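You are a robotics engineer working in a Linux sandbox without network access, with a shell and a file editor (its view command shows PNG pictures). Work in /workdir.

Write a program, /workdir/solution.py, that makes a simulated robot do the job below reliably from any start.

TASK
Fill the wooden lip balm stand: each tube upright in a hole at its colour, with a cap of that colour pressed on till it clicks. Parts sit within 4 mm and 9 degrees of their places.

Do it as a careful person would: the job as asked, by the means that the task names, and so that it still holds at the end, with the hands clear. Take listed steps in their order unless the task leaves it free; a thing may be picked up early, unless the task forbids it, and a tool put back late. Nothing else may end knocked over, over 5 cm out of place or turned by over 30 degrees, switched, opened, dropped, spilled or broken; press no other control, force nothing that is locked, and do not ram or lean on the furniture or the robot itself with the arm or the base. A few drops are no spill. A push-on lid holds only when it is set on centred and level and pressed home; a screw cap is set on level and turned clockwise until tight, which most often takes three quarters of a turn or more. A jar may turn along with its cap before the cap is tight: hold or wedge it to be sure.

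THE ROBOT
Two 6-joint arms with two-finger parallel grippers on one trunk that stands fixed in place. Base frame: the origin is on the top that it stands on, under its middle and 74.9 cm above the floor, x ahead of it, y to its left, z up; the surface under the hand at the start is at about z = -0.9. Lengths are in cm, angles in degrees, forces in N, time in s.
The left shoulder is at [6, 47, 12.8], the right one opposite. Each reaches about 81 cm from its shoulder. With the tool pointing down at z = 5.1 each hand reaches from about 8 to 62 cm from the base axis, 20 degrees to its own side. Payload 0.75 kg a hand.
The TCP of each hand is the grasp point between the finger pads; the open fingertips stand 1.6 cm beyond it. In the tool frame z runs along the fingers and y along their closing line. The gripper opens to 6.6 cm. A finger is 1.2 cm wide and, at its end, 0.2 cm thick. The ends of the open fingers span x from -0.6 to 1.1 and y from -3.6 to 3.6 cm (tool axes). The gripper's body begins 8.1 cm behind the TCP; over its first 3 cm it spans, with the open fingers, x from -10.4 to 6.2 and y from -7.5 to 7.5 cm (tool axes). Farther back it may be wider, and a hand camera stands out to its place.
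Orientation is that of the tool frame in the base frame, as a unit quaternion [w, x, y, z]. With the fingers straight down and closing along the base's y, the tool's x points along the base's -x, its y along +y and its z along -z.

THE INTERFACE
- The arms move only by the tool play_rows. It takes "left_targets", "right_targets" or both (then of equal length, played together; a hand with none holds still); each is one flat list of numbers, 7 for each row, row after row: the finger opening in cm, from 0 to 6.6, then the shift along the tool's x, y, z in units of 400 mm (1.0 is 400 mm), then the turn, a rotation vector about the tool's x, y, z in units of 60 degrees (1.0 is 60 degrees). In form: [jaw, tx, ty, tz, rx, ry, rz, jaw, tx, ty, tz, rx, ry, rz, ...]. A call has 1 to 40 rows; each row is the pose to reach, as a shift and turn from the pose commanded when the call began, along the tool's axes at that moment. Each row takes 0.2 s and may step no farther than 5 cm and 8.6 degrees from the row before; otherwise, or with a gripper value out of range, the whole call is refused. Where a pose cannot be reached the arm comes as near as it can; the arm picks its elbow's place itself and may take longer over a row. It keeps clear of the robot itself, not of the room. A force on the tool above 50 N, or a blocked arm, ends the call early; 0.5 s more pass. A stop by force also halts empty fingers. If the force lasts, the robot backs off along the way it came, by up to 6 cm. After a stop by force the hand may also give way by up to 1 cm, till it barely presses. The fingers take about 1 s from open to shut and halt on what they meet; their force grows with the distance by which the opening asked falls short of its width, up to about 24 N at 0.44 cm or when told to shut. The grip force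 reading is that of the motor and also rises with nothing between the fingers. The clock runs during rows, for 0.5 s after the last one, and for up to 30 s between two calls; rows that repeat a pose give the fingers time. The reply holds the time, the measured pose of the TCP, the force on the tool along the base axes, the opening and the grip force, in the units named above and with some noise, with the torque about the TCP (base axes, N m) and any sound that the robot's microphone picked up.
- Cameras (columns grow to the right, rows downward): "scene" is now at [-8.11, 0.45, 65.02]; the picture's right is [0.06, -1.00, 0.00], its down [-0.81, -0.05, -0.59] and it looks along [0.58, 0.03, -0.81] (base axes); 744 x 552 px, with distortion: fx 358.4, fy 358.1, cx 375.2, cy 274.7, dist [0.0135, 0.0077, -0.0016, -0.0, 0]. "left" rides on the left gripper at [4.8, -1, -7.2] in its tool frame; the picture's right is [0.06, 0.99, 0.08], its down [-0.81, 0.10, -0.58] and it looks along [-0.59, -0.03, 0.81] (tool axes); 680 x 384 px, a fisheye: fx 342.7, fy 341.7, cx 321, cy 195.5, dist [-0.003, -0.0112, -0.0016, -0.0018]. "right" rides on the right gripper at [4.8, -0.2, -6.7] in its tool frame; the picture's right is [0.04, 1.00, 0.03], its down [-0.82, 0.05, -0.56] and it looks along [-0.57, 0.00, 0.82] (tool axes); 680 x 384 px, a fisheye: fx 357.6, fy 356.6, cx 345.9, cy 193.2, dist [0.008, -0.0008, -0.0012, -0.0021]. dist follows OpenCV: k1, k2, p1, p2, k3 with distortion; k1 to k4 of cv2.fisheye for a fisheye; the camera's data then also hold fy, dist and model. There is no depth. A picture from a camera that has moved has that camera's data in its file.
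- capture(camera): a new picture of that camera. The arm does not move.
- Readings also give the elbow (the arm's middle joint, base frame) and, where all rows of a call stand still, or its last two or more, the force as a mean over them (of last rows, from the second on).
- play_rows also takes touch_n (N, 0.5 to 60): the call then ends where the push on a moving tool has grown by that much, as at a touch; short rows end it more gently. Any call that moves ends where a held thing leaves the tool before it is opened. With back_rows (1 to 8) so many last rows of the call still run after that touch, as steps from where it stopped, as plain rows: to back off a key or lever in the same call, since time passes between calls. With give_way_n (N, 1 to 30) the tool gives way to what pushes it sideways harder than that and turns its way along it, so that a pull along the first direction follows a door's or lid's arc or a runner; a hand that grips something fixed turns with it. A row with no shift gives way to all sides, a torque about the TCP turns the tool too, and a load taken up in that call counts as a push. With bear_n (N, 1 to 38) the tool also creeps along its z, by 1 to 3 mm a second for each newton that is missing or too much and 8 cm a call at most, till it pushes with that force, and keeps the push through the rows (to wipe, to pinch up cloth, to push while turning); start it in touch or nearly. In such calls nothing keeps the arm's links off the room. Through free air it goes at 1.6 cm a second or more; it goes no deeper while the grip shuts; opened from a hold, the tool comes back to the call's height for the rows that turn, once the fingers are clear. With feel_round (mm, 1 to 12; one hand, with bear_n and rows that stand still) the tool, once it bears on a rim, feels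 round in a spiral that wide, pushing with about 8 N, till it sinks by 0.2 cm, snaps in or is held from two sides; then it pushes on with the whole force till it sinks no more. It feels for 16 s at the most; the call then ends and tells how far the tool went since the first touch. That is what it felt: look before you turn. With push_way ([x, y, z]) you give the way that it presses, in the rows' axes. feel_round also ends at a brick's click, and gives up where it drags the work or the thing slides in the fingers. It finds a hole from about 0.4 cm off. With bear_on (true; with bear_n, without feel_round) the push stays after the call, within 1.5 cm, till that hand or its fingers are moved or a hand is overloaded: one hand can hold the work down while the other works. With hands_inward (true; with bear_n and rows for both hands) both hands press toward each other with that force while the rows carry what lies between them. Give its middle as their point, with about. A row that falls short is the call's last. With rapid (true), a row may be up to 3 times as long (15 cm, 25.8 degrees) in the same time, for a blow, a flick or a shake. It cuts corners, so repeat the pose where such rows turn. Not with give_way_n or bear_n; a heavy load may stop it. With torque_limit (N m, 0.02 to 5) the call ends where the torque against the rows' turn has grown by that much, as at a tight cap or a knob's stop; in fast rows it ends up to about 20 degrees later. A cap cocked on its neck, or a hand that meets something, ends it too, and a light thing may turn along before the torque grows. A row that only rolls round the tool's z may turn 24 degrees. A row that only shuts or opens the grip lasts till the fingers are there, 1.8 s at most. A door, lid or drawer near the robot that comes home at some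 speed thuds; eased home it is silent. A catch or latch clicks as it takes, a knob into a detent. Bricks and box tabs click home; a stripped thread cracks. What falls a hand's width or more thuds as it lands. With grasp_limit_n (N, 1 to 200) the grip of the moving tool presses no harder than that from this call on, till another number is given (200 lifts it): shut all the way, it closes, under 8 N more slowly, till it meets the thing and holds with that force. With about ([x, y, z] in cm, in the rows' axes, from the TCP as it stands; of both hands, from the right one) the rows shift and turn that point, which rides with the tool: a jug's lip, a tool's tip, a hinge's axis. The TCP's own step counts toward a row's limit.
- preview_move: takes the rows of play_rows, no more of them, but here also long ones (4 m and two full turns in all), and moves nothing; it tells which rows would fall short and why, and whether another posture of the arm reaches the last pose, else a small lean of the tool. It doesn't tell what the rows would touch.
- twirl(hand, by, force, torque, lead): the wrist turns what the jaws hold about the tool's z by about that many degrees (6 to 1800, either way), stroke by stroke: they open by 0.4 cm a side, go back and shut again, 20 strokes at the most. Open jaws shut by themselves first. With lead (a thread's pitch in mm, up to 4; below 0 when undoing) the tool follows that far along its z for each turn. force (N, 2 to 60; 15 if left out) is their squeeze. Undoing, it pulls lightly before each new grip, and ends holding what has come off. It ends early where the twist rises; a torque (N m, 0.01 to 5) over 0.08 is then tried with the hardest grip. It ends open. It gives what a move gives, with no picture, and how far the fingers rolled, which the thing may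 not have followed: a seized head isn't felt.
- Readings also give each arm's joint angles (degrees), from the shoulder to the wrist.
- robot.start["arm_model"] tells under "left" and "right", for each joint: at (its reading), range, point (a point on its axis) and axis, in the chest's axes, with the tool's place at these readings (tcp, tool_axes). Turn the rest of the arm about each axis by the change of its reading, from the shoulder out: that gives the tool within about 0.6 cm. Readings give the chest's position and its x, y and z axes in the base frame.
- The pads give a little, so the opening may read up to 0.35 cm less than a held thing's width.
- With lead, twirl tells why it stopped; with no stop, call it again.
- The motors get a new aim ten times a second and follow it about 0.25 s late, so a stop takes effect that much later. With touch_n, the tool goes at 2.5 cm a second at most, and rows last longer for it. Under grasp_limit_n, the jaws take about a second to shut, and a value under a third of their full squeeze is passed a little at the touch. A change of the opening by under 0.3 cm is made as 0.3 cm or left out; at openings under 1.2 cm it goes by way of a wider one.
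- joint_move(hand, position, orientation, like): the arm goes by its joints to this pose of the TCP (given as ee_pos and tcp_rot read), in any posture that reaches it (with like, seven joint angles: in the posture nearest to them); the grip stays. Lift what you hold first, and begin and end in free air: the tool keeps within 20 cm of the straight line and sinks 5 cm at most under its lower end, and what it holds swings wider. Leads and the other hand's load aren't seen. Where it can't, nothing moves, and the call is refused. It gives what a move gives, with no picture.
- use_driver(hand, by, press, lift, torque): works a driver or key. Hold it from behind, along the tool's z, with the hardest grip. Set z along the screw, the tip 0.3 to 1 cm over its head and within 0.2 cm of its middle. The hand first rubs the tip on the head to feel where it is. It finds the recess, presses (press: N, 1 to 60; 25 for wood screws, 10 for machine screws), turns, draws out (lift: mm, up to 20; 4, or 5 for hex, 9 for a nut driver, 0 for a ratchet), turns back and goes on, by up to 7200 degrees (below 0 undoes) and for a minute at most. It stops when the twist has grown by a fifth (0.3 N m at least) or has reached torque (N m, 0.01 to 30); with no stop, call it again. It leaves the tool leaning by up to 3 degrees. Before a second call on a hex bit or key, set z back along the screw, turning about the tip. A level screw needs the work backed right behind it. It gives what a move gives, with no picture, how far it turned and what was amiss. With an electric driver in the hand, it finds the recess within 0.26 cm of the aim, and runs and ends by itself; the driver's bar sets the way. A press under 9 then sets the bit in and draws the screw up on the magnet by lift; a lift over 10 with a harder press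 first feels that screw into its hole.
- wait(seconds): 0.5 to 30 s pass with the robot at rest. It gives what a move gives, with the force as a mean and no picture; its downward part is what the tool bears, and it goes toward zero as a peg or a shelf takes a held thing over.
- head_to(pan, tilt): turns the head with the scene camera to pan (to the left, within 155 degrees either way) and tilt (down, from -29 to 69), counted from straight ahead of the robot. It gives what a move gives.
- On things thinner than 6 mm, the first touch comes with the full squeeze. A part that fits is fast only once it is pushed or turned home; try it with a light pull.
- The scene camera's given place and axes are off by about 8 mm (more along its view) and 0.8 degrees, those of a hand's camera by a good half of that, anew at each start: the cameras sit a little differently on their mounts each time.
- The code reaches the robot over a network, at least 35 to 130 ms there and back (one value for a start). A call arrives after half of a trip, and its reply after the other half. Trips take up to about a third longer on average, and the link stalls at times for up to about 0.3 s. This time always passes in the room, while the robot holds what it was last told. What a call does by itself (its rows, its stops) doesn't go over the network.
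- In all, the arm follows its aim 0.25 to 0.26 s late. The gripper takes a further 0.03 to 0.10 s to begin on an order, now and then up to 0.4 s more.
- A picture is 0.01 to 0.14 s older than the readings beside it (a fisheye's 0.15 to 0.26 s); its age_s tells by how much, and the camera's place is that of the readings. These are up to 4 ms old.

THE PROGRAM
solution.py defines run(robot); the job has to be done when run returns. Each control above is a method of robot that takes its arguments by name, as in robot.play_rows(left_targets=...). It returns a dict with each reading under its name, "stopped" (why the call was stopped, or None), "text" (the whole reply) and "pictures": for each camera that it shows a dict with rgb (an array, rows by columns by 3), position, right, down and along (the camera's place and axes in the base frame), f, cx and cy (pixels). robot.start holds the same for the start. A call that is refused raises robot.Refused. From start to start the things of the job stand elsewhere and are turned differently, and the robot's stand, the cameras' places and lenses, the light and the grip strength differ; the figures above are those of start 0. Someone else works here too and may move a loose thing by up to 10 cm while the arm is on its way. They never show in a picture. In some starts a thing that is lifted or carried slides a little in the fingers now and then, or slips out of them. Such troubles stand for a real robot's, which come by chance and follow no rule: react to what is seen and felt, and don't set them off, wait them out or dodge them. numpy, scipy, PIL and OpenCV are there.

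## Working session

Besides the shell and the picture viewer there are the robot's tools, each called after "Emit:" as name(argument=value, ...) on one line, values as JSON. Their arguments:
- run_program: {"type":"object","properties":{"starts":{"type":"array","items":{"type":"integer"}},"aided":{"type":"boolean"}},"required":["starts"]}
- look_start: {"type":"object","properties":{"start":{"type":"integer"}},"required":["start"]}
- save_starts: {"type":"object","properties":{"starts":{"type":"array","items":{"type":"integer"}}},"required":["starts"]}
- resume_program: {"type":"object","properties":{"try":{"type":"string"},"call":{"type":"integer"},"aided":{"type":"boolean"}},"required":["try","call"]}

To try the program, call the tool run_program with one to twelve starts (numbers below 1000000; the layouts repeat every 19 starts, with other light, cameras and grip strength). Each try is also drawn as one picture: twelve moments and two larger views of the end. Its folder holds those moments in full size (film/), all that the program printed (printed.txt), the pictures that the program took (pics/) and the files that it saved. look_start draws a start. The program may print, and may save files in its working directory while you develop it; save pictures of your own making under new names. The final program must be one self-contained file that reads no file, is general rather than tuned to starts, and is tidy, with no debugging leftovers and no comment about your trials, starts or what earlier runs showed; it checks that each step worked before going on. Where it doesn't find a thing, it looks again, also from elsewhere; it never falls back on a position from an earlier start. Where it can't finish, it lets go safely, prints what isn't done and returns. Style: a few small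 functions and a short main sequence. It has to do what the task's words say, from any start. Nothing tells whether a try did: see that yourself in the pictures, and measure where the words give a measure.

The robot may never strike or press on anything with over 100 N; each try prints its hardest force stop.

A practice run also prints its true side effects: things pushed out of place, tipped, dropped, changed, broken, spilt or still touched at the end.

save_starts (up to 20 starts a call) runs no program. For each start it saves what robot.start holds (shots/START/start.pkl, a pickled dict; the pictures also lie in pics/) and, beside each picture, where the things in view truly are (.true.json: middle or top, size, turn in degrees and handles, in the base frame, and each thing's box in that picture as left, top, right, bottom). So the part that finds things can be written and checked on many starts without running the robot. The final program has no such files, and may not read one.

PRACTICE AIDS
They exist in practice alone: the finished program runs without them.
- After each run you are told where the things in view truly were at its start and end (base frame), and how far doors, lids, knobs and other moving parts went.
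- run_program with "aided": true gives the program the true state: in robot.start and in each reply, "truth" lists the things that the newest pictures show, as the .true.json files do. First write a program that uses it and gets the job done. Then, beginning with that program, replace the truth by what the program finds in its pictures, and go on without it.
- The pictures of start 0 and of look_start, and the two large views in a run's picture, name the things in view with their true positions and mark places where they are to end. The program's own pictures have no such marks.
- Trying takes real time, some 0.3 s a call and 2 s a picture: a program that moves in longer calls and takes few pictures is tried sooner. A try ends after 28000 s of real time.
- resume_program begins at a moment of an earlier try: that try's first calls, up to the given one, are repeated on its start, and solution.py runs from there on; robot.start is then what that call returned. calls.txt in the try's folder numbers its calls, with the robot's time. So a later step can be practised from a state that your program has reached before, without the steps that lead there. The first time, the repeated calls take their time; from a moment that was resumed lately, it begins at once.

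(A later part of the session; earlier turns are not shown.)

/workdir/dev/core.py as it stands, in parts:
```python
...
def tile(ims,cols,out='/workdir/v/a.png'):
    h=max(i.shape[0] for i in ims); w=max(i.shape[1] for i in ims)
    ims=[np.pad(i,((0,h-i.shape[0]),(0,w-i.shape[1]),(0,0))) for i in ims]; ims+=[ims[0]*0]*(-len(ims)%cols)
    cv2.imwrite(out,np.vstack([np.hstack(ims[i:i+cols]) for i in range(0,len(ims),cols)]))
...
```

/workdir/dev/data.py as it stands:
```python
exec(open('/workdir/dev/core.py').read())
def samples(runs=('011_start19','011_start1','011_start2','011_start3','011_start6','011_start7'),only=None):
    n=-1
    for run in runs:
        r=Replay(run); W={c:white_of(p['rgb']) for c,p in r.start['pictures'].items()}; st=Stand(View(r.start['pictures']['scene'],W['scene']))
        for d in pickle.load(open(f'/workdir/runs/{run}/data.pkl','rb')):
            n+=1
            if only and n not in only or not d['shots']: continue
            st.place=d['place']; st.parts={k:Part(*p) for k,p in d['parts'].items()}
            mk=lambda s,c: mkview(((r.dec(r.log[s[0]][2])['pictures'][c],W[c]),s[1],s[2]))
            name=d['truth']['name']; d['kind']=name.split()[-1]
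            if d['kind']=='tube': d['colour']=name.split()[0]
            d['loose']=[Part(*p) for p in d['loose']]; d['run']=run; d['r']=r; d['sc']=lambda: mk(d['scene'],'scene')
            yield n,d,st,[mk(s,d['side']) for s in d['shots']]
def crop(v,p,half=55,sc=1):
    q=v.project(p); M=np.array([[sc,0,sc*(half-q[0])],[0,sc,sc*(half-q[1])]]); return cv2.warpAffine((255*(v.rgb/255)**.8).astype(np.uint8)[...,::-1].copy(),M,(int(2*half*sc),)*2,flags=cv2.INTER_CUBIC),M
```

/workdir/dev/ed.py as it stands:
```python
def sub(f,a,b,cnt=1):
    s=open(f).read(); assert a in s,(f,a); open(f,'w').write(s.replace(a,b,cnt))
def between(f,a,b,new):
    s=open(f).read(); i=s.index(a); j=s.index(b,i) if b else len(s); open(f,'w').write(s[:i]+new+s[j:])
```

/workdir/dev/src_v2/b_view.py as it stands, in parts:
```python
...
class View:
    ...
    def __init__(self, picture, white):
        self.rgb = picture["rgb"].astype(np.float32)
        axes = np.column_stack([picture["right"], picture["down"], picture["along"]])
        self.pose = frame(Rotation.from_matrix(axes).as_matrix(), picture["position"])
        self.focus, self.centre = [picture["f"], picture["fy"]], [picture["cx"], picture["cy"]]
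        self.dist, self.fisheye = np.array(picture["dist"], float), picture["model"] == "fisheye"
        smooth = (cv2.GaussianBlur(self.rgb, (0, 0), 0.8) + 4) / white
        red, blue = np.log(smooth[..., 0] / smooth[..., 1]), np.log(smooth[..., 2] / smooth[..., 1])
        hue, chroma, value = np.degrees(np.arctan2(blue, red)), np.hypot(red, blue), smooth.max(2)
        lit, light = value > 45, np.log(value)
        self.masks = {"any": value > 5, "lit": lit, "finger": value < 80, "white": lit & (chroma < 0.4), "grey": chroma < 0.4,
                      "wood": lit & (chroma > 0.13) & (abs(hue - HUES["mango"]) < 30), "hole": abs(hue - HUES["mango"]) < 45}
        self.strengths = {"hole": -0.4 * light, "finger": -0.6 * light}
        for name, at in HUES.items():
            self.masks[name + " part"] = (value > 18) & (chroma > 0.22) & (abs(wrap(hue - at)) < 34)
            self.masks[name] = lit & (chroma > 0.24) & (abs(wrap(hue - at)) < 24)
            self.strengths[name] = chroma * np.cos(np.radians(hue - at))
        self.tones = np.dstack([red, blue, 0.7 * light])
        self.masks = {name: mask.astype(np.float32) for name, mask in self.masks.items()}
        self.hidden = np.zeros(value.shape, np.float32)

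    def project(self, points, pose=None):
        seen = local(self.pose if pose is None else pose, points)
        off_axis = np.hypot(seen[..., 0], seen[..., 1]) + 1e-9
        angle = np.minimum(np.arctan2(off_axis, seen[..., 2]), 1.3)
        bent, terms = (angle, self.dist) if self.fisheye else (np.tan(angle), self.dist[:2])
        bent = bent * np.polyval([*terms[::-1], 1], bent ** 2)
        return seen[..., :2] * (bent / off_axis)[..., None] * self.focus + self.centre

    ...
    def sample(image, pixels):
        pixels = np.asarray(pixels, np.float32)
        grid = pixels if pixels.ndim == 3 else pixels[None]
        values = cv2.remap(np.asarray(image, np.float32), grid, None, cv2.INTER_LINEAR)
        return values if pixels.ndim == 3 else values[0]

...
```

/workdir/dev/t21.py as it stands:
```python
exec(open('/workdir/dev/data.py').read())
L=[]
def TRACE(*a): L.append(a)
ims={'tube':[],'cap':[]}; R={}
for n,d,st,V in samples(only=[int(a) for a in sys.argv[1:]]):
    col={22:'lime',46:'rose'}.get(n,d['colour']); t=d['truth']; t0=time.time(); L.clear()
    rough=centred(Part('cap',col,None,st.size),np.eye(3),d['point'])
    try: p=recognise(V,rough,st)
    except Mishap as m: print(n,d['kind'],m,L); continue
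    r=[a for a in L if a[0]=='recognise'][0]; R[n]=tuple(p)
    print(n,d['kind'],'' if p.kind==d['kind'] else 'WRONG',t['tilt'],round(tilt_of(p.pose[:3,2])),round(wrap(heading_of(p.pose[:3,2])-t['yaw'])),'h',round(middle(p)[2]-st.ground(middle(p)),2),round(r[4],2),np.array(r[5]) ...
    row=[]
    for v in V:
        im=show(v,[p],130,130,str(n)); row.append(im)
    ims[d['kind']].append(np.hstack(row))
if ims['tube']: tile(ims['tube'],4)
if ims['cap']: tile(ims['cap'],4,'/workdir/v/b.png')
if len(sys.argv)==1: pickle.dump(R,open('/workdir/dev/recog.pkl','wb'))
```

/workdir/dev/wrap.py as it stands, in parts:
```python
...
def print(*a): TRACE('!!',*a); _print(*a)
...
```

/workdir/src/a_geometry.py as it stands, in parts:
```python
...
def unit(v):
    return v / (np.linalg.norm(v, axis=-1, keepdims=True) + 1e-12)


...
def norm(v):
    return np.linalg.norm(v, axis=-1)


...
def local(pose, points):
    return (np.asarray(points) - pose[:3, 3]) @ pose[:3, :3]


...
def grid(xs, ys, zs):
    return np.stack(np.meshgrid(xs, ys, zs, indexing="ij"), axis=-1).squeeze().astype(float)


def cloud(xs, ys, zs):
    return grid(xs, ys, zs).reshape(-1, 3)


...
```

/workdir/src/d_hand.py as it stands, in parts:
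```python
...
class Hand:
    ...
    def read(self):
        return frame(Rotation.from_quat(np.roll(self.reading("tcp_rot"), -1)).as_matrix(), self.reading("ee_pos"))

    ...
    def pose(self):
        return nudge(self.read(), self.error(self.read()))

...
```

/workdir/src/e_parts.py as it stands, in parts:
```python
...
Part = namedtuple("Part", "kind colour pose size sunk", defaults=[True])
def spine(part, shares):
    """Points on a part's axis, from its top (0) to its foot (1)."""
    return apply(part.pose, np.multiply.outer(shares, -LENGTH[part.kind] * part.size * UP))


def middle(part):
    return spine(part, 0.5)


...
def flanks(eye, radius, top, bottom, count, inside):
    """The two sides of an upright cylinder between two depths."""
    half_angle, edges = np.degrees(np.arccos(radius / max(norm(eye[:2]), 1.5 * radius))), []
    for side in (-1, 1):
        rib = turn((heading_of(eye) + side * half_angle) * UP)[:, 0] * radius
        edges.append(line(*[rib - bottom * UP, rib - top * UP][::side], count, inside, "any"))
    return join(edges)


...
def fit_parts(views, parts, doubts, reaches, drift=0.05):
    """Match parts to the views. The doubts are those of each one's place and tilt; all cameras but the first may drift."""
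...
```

View /workdir/v/a.png

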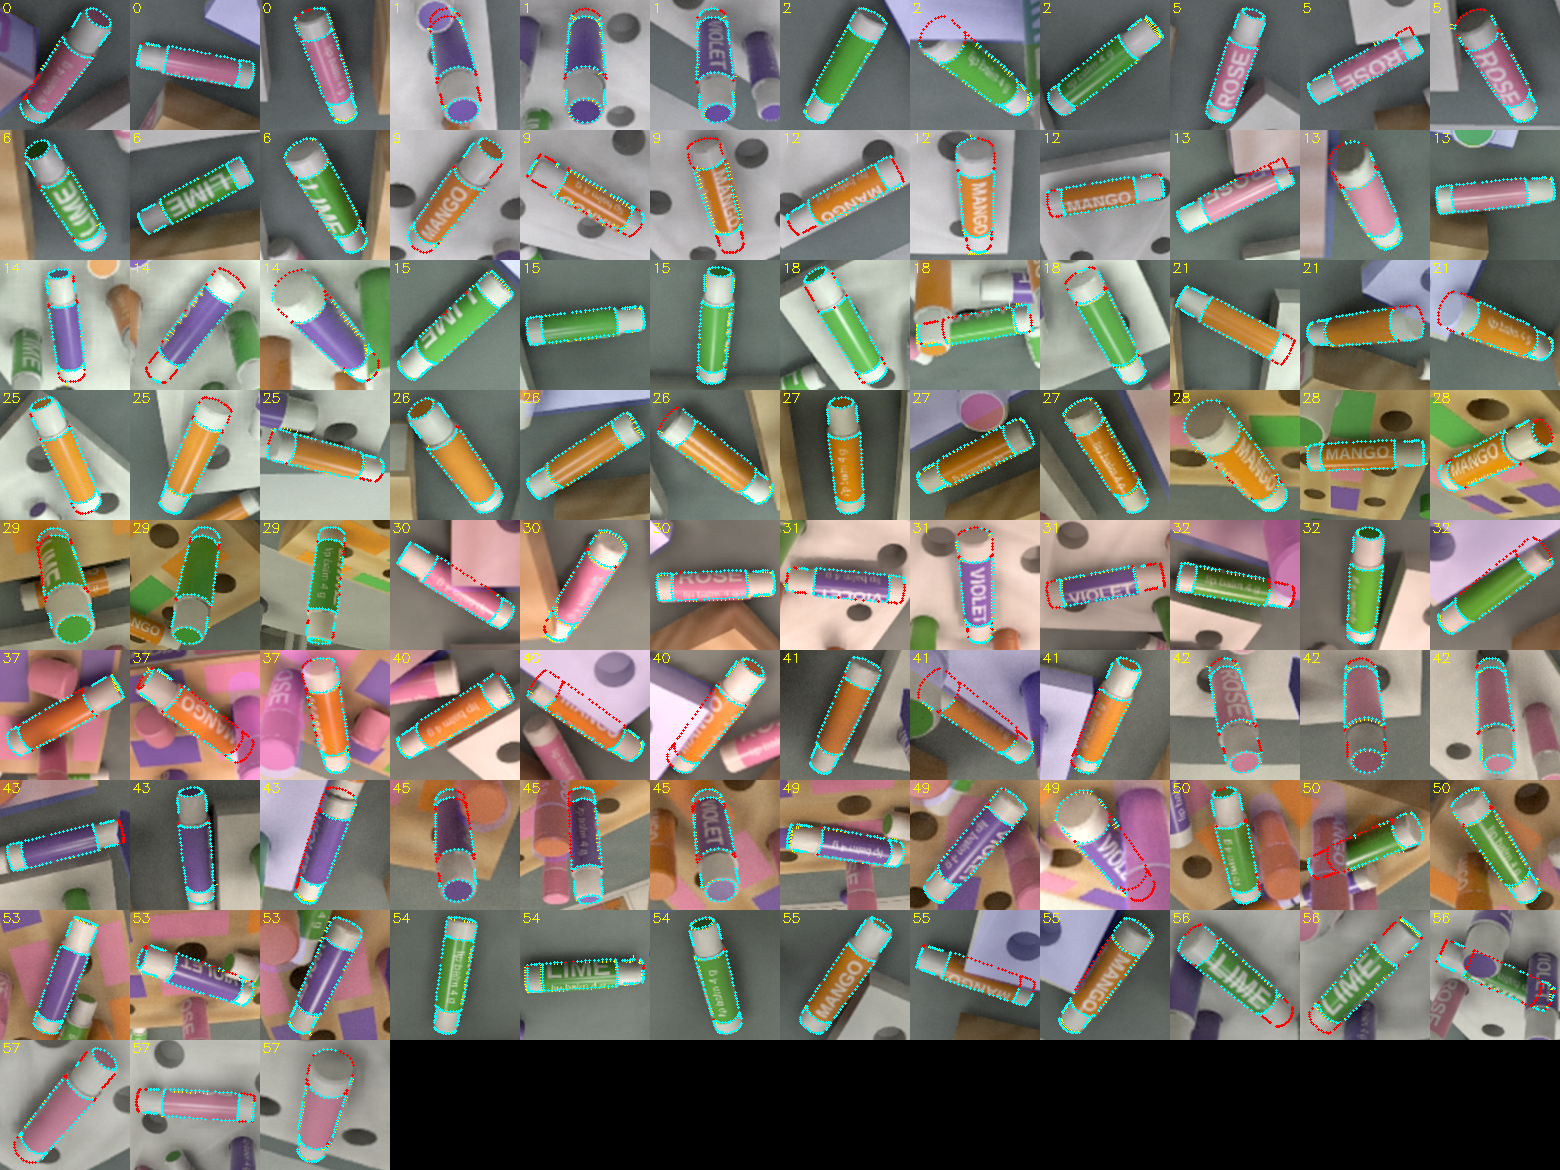

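View /workdir/v/b.png

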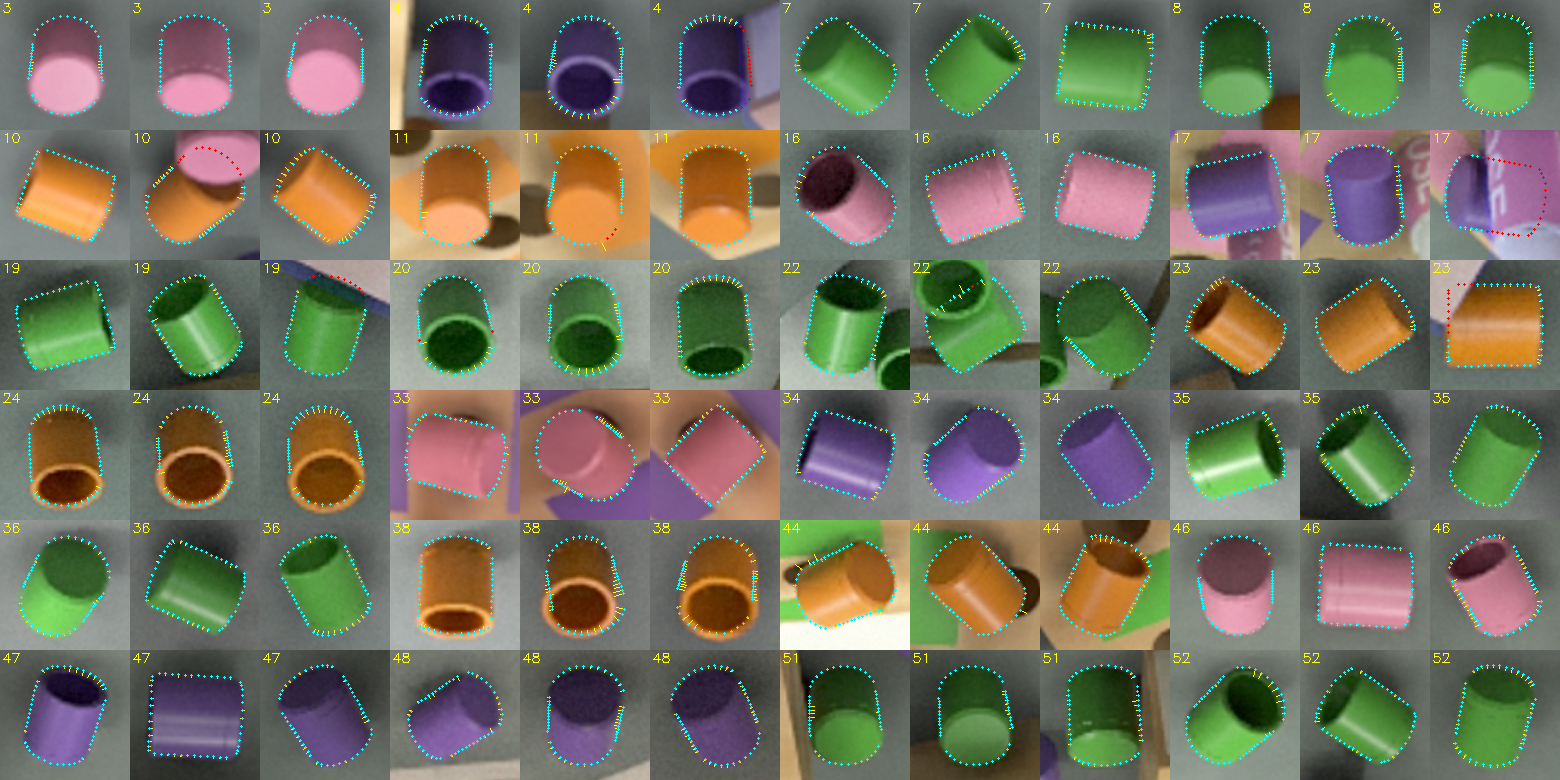

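```bash
cd /workdir && cat > /tmp/ed3.py <<'EOF'
exec(open('dev/ed.py').read())
f='src/b_view.py'
sub(f,'''            self.masks[name] = lit &''','''            self.masks["beside " + name + " part"] = 2.5 - 1.5 * self.masks[name + " part"]
            self.masks[name] = lit &''')
sub(f,'"any": value > 5','"beside white": value > 5')
f='src/e_parts.py'
sub(f,'inside, "any")','inside, "beside " + inside)',9)
EOF
python3 /tmp/ed3.py; grep -n '"any"' src/*; python3 dev/t21.py | cut -c1-42 | paste - - ; cat > dev/t22.py <<'EOF'
exec(open('/workdir/dev/data.py').read())
R=pickle.load(open('/workdir/dev/recog.pkl','rb')); ims=[]
for n,d,st,V in samples():
    if d['kind']!='cap': continue
    p=Part(*R[n])
    if abs(p.pose[2,2])>.9: continue
    for i,v in enumerate(V):
        q=fit_parts([v],[p],[(.15,2)],(5,3))[0].part
        f=unit(v.pose[:3,3]-middle(q))@q.pose[:3,2]; s=np.linspace(-1.1,1.1,130); P=grid(s,s,0)@q.pose[:3,:3].T+spine(q,0 if f>0 else 1)
        im=v.sample(v.rgb,v.project(P)); im=(im*120/im[40:90,40:90].max(2).mean()).clip(0,255).astype(np.uint8)[...,::-1].copy(); cv2.putText(im,f'{n} {f:.2f}',(2,12),0,.45,(0,255,255)); ims.append(im)
tile(ims,9)
EOF
python3 dev/t22.py
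```

```text
0 tube  90 91 -91 h 0.68 0.94 [294 293 293	1 tube  0 0 25 h 3.28 0.8 [ -20  177  181 
2 tube  90 90 -91 h 0.73 0.98 [  92  165  	3 cap  0 0 28 h 0.85 0.95 [-63 -80 -83 -12
4 cap  180 178 -157 h 0.88 0.83 [-98 -85 -	5 tube  90 91 89 h 0.66 0.93 [ 287  287  2
6 tube  90 91 90 h 0.69 0.96 [ 316  314  3	7 cap  90 91 89 h 0.83 0.94 [ -69 -134 -10
8 cap  0 1 173 h 0.84 0.97 [-143 -100 -101	9 tube  90 90 89 h 0.91 0.9 [134 134  34 1
10 cap  90 91 90 h 0.84 0.84 [-108  -91  -	11 cap  0 1 -21 h 0.93 0.92 [-61 -29 -54 -
12 tube  90 89 90 h 0.87 0.88 [  2 116 114	13 tube  90 90 90 h 0.73 0.93 [  60   85  
14 tube  90 90 -89 h 0.88 0.8 [149 147  24	15 tube  90 90 91 h 0.78 0.98 [115 180 118
16 cap  90 90 -90 h 0.81 0.94 [ -62  -59  	17 cap  90 90 92 h 0.83 0.95 [-117  -94  -
18 tube  90 91 -89 h 0.88 0.87 [ 86 116 11	19 cap  90 89 91 h 0.83 0.95 [-64 -69 -23 
20 cap  180 178 -1 h 0.86 0.95 [-92 -82 -8	21 tube  110 111 -63 h 1.53 0.95 [255 255 
22 cap  90 89 -90 h 0.82 0.86 [ -94  -94 -	23 cap  90 89 91 h 0.82 0.92 [-63 -72 -73 
24 cap  180 179 -132 h 0.93 0.92 [ -8 -25 	25 tube  90 91 -89 h 0.79 0.93 [253 256 25
26 tube  90 90 -89 h 0.65 0.97 [303 303 30	27 tube  90 91 91 h 0.66 0.96 [319 319 240
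28 tube  90 90 90 h 0.78 0.86 [ 53 142  54	29 tube  0 0 121 h 3.1 0.86 [ -88  242  24
30 tube  90 90 89 h 0.65 0.93 [ 70 124  11	31 tube  90 91 89 h 0.86 0.89 [ -6 123 121
32 tube  90 91 -90 h 0.71 0.93 [257 257 25	33 cap  61 61 -92 h 0.49 0.88 [-71 -99 -58
34 cap  90 91 91 h 0.84 0.95 [ -88 -130  -	35 cap  90 88 90 h 0.79 0.95 [ -84 -107  -
36 cap  90 91 90 h 0.83 0.97 [-81 -34 -68 	37 tube  90 91 90 h 0.72 0.83 [207 205  65
38 cap  180 179 -113 h 0.98 0.9 [-109  -44	40 tube  90 90 90 h 0.71 0.96 [ 81 120  65
41 tube  90 90 -90 h 0.76 0.93 [ 32 102 10	42 tube  0 1 -177 h 3.44 0.83 [-60 199 196
43 tube  90 91 90 h 0.7 0.96 [ 51 266 266 	44 cap  88 85 -83 h 0.87 0.92 [ -35  -40  
45 tube  0 0 -10 h 3.33 0.82 [ 27 193 193 	46 cap  90 91 91 h 0.74 0.94 [-34 -38 -38 
47 cap  90 89 91 h 0.8 0.95 [-68 -72 -52 -	48 cap  90 88 89 h 0.9 0.91 [-78 -62 -54  
49 tube  90 91 90 h 0.83 0.89 [203 206  31	50 tube  90 91 -90 h 0.75 0.88 [236 238 23
51 cap  0 1 -91 h 0.88 0.94 [-118 -118  -3	52 cap  90 89 -90 h 0.76 0.97 [ -95  -93  
53 tube  90 91 90 h 0.78 0.91 [-52 276 275	54 tube  90 90 91 h 0.76 0.93 [293 293 291
55 tube  90 91 90 h 0.72 0.97 [126 296 -16	56 tube  90 91 91 h 0.89 0.73 [-27  93 113
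57 tube  90 91 -89 h 0.88 0.87 [204 205  2	
```

View /workdir/v/a.png

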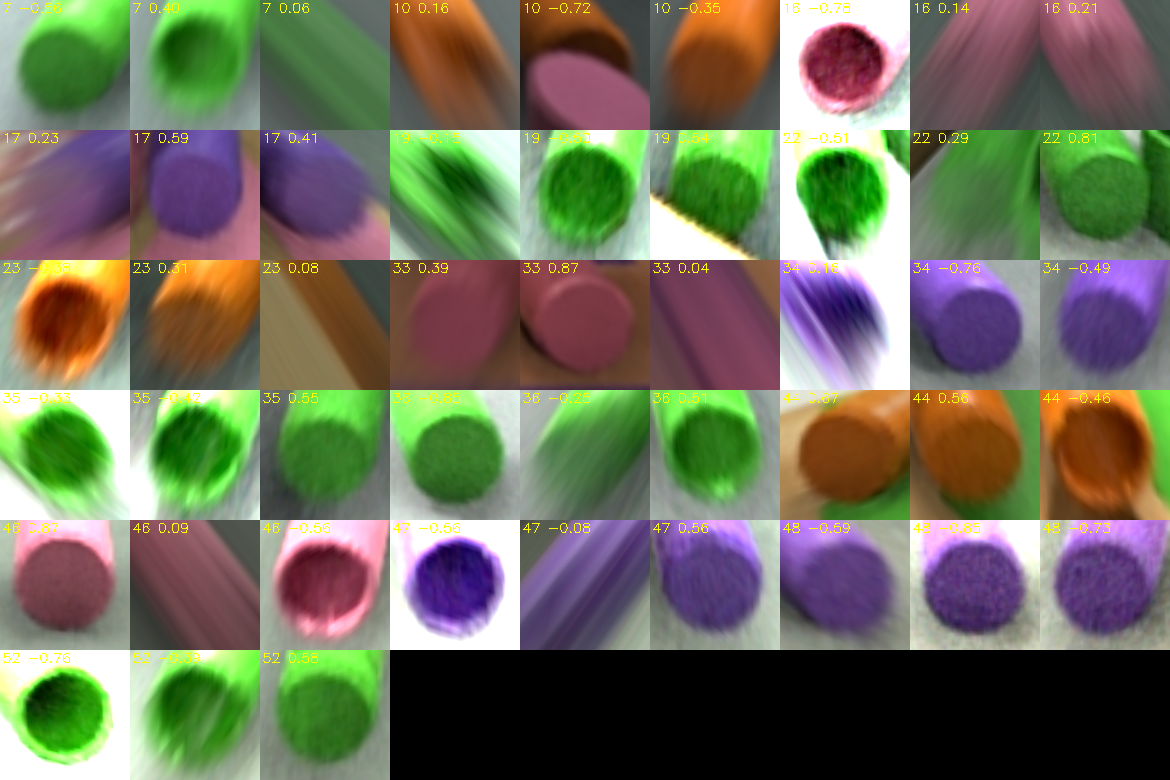

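```bash
cd /workdir && cat > dev/t23.py <<'EOF'
exec(open('/workdir/dev/data.py').read())
R=pickle.load(open('/workdir/dev/recog.pkl','rb')); out=[]
for n,d,st,V in samples():
    if d['kind']!='cap': continue
    p=Part(*R[n])
    for i,v in enumerate(V):
        q=fit_parts([v],[p],[(.15,2)],(5,3))[0].part
        e=local(q.pose,v.pose[:3,3]); f=unit(v.pose[:3,3]-middle(q))@q.pose[:3,2]; end=0 if f>0 else 1
        s=np.linspace(-.75,.75,21); P=cloud(s,s,0); away=-unit(e*[1,1,0])*np.sign(1)
        viv=np.log(cv2.GaussianBlur(np.ptp(v.rgb,axis=2),(0,0),1.0)+3); val=np.log(cv2.GaussianBlur(v.rgb.max(2),(0,0),1.0)+3)
        px=v.project(P@q.pose[:3,:3].T+spine(q,end)); a=v.sample(viv,px); b=v.sample(val,px); ok=v.sample(v.masks[p.colour+' part'],px)>.9
        core=(norm(P)<.5)&ok; lip=(norm(P)<.72)&(P@away>0)&ok
        isopen=(f<0)!=(n in (7,34,36,48))
        if abs(f)>.3: out.append((isopen,n,round(abs(f),2),round(np.percentile(a[lip],92)-np.percentile(a[core],15),2),round(np.percentile(b[lip],92)-np.percentile(b[core],15),2),round(a[core].std(),3),round(b[core].std(),3)))
for o in sorted(out): print(*o)
EOF
python3 dev/t23.py | paste - -
```

```text
False 3 0.56 0.01 0.0 0.007 0.004	False 3 0.84 0.09 0.01 0.033 0.005
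False 3 0.85 0.03 0.01 0.011 0.004	False 7 0.56 0.11 0.17 0.081 0.077
False 8 0.69 0.06 0.03 0.023 0.01	False 8 0.69 0.06 0.04 0.02 0.013
False 8 0.86 0.09 0.08 0.03 0.027	False 11 0.54 0.01 0.01 0.007 0.005
False 11 0.68 0.04 0.0 0.014 0.002	False 11 0.85 0.04 0.02 0.017 0.008
False 17 0.41 0.05 0.1 0.044 0.04	False 17 0.59 0.04 0.07 0.031 0.043
False 19 0.54 0.08 0.13 0.089 0.106	False 22 0.81 0.09 0.08 0.056 0.061
False 23 0.31 0.13 0.07 0.156 0.088	False 33 0.39 0.02 0.01 0.014 0.012
False 33 0.87 0.03 0.04 0.022 0.026	False 34 0.49 0.06 0.1 0.075 0.067
False 34 0.76 0.09 0.1 0.052 0.042	False 35 0.55 0.08 0.08 0.048 0.042
False 36 0.85 0.08 0.1 0.04 0.05	False 44 0.56 0.08 0.08 0.051 0.051
False 44 0.67 0.12 0.13 0.056 0.057	False 46 0.87 0.12 0.13 0.073 0.08
False 47 0.56 0.06 0.13 0.034 0.039	False 48 0.59 0.02 0.08 0.037 0.039
False 48 0.73 0.08 0.07 0.039 0.044	False 48 0.85 0.07 0.09 0.058 0.068
False 51 0.51 0.22 0.2 0.093 0.078	False 51 0.77 0.27 0.28 0.093 0.096
False 51 0.8 0.08 0.16 0.067 0.126	False 52 0.58 0.18 0.19 0.075 0.076
True 4 0.66 0.97 1.51 0.184 0.243	True 4 0.72 0.48 0.78 0.089 0.114
True 4 0.83 0.41 0.87 0.044 0.064	True 7 0.4 0.27 0.54 0.103 0.181
True 10 0.35 0.08 0.06 0.143 0.11	True 10 0.72 0.38 0.35 0.055 0.03
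True 16 0.78 0.38 0.83 0.125 0.173	True 19 0.5 0.2 0.4 0.06 0.087
True 20 0.5 0.75 1.1 0.073 0.089	True 20 0.83 0.82 1.12 0.159 0.166
True 20 0.86 0.67 0.9 0.11 0.136	True 22 0.51 0.45 0.76 0.126 0.127
True 23 0.38 0.57 0.77 0.143 0.16	True 24 0.65 0.87 1.19 0.162 0.163
True 24 0.82 0.72 1.03 0.081 0.079	True 24 0.84 0.54 0.7 0.087 0.088
True 35 0.33 0.26 0.64 0.065 0.087	True 35 0.42 0.42 0.73 0.106 0.16
True 36 0.51 0.2 0.46 0.068 0.103	True 38 0.49 0.72 1.05 0.126 0.155
True 38 0.82 0.75 1.0 0.074 0.074	True 38 0.82 0.76 0.89 0.088 0.087
True 44 0.46 0.3 0.39 0.103 0.119	True 46 0.56 0.47 0.8 0.085 0.149
True 47 0.56 0.26 0.61 0.115 0.134	True 52 0.39 0.26 0.48 0.072 0.135
True 52 0.76 0.6 0.95 0.178 0.186	
```

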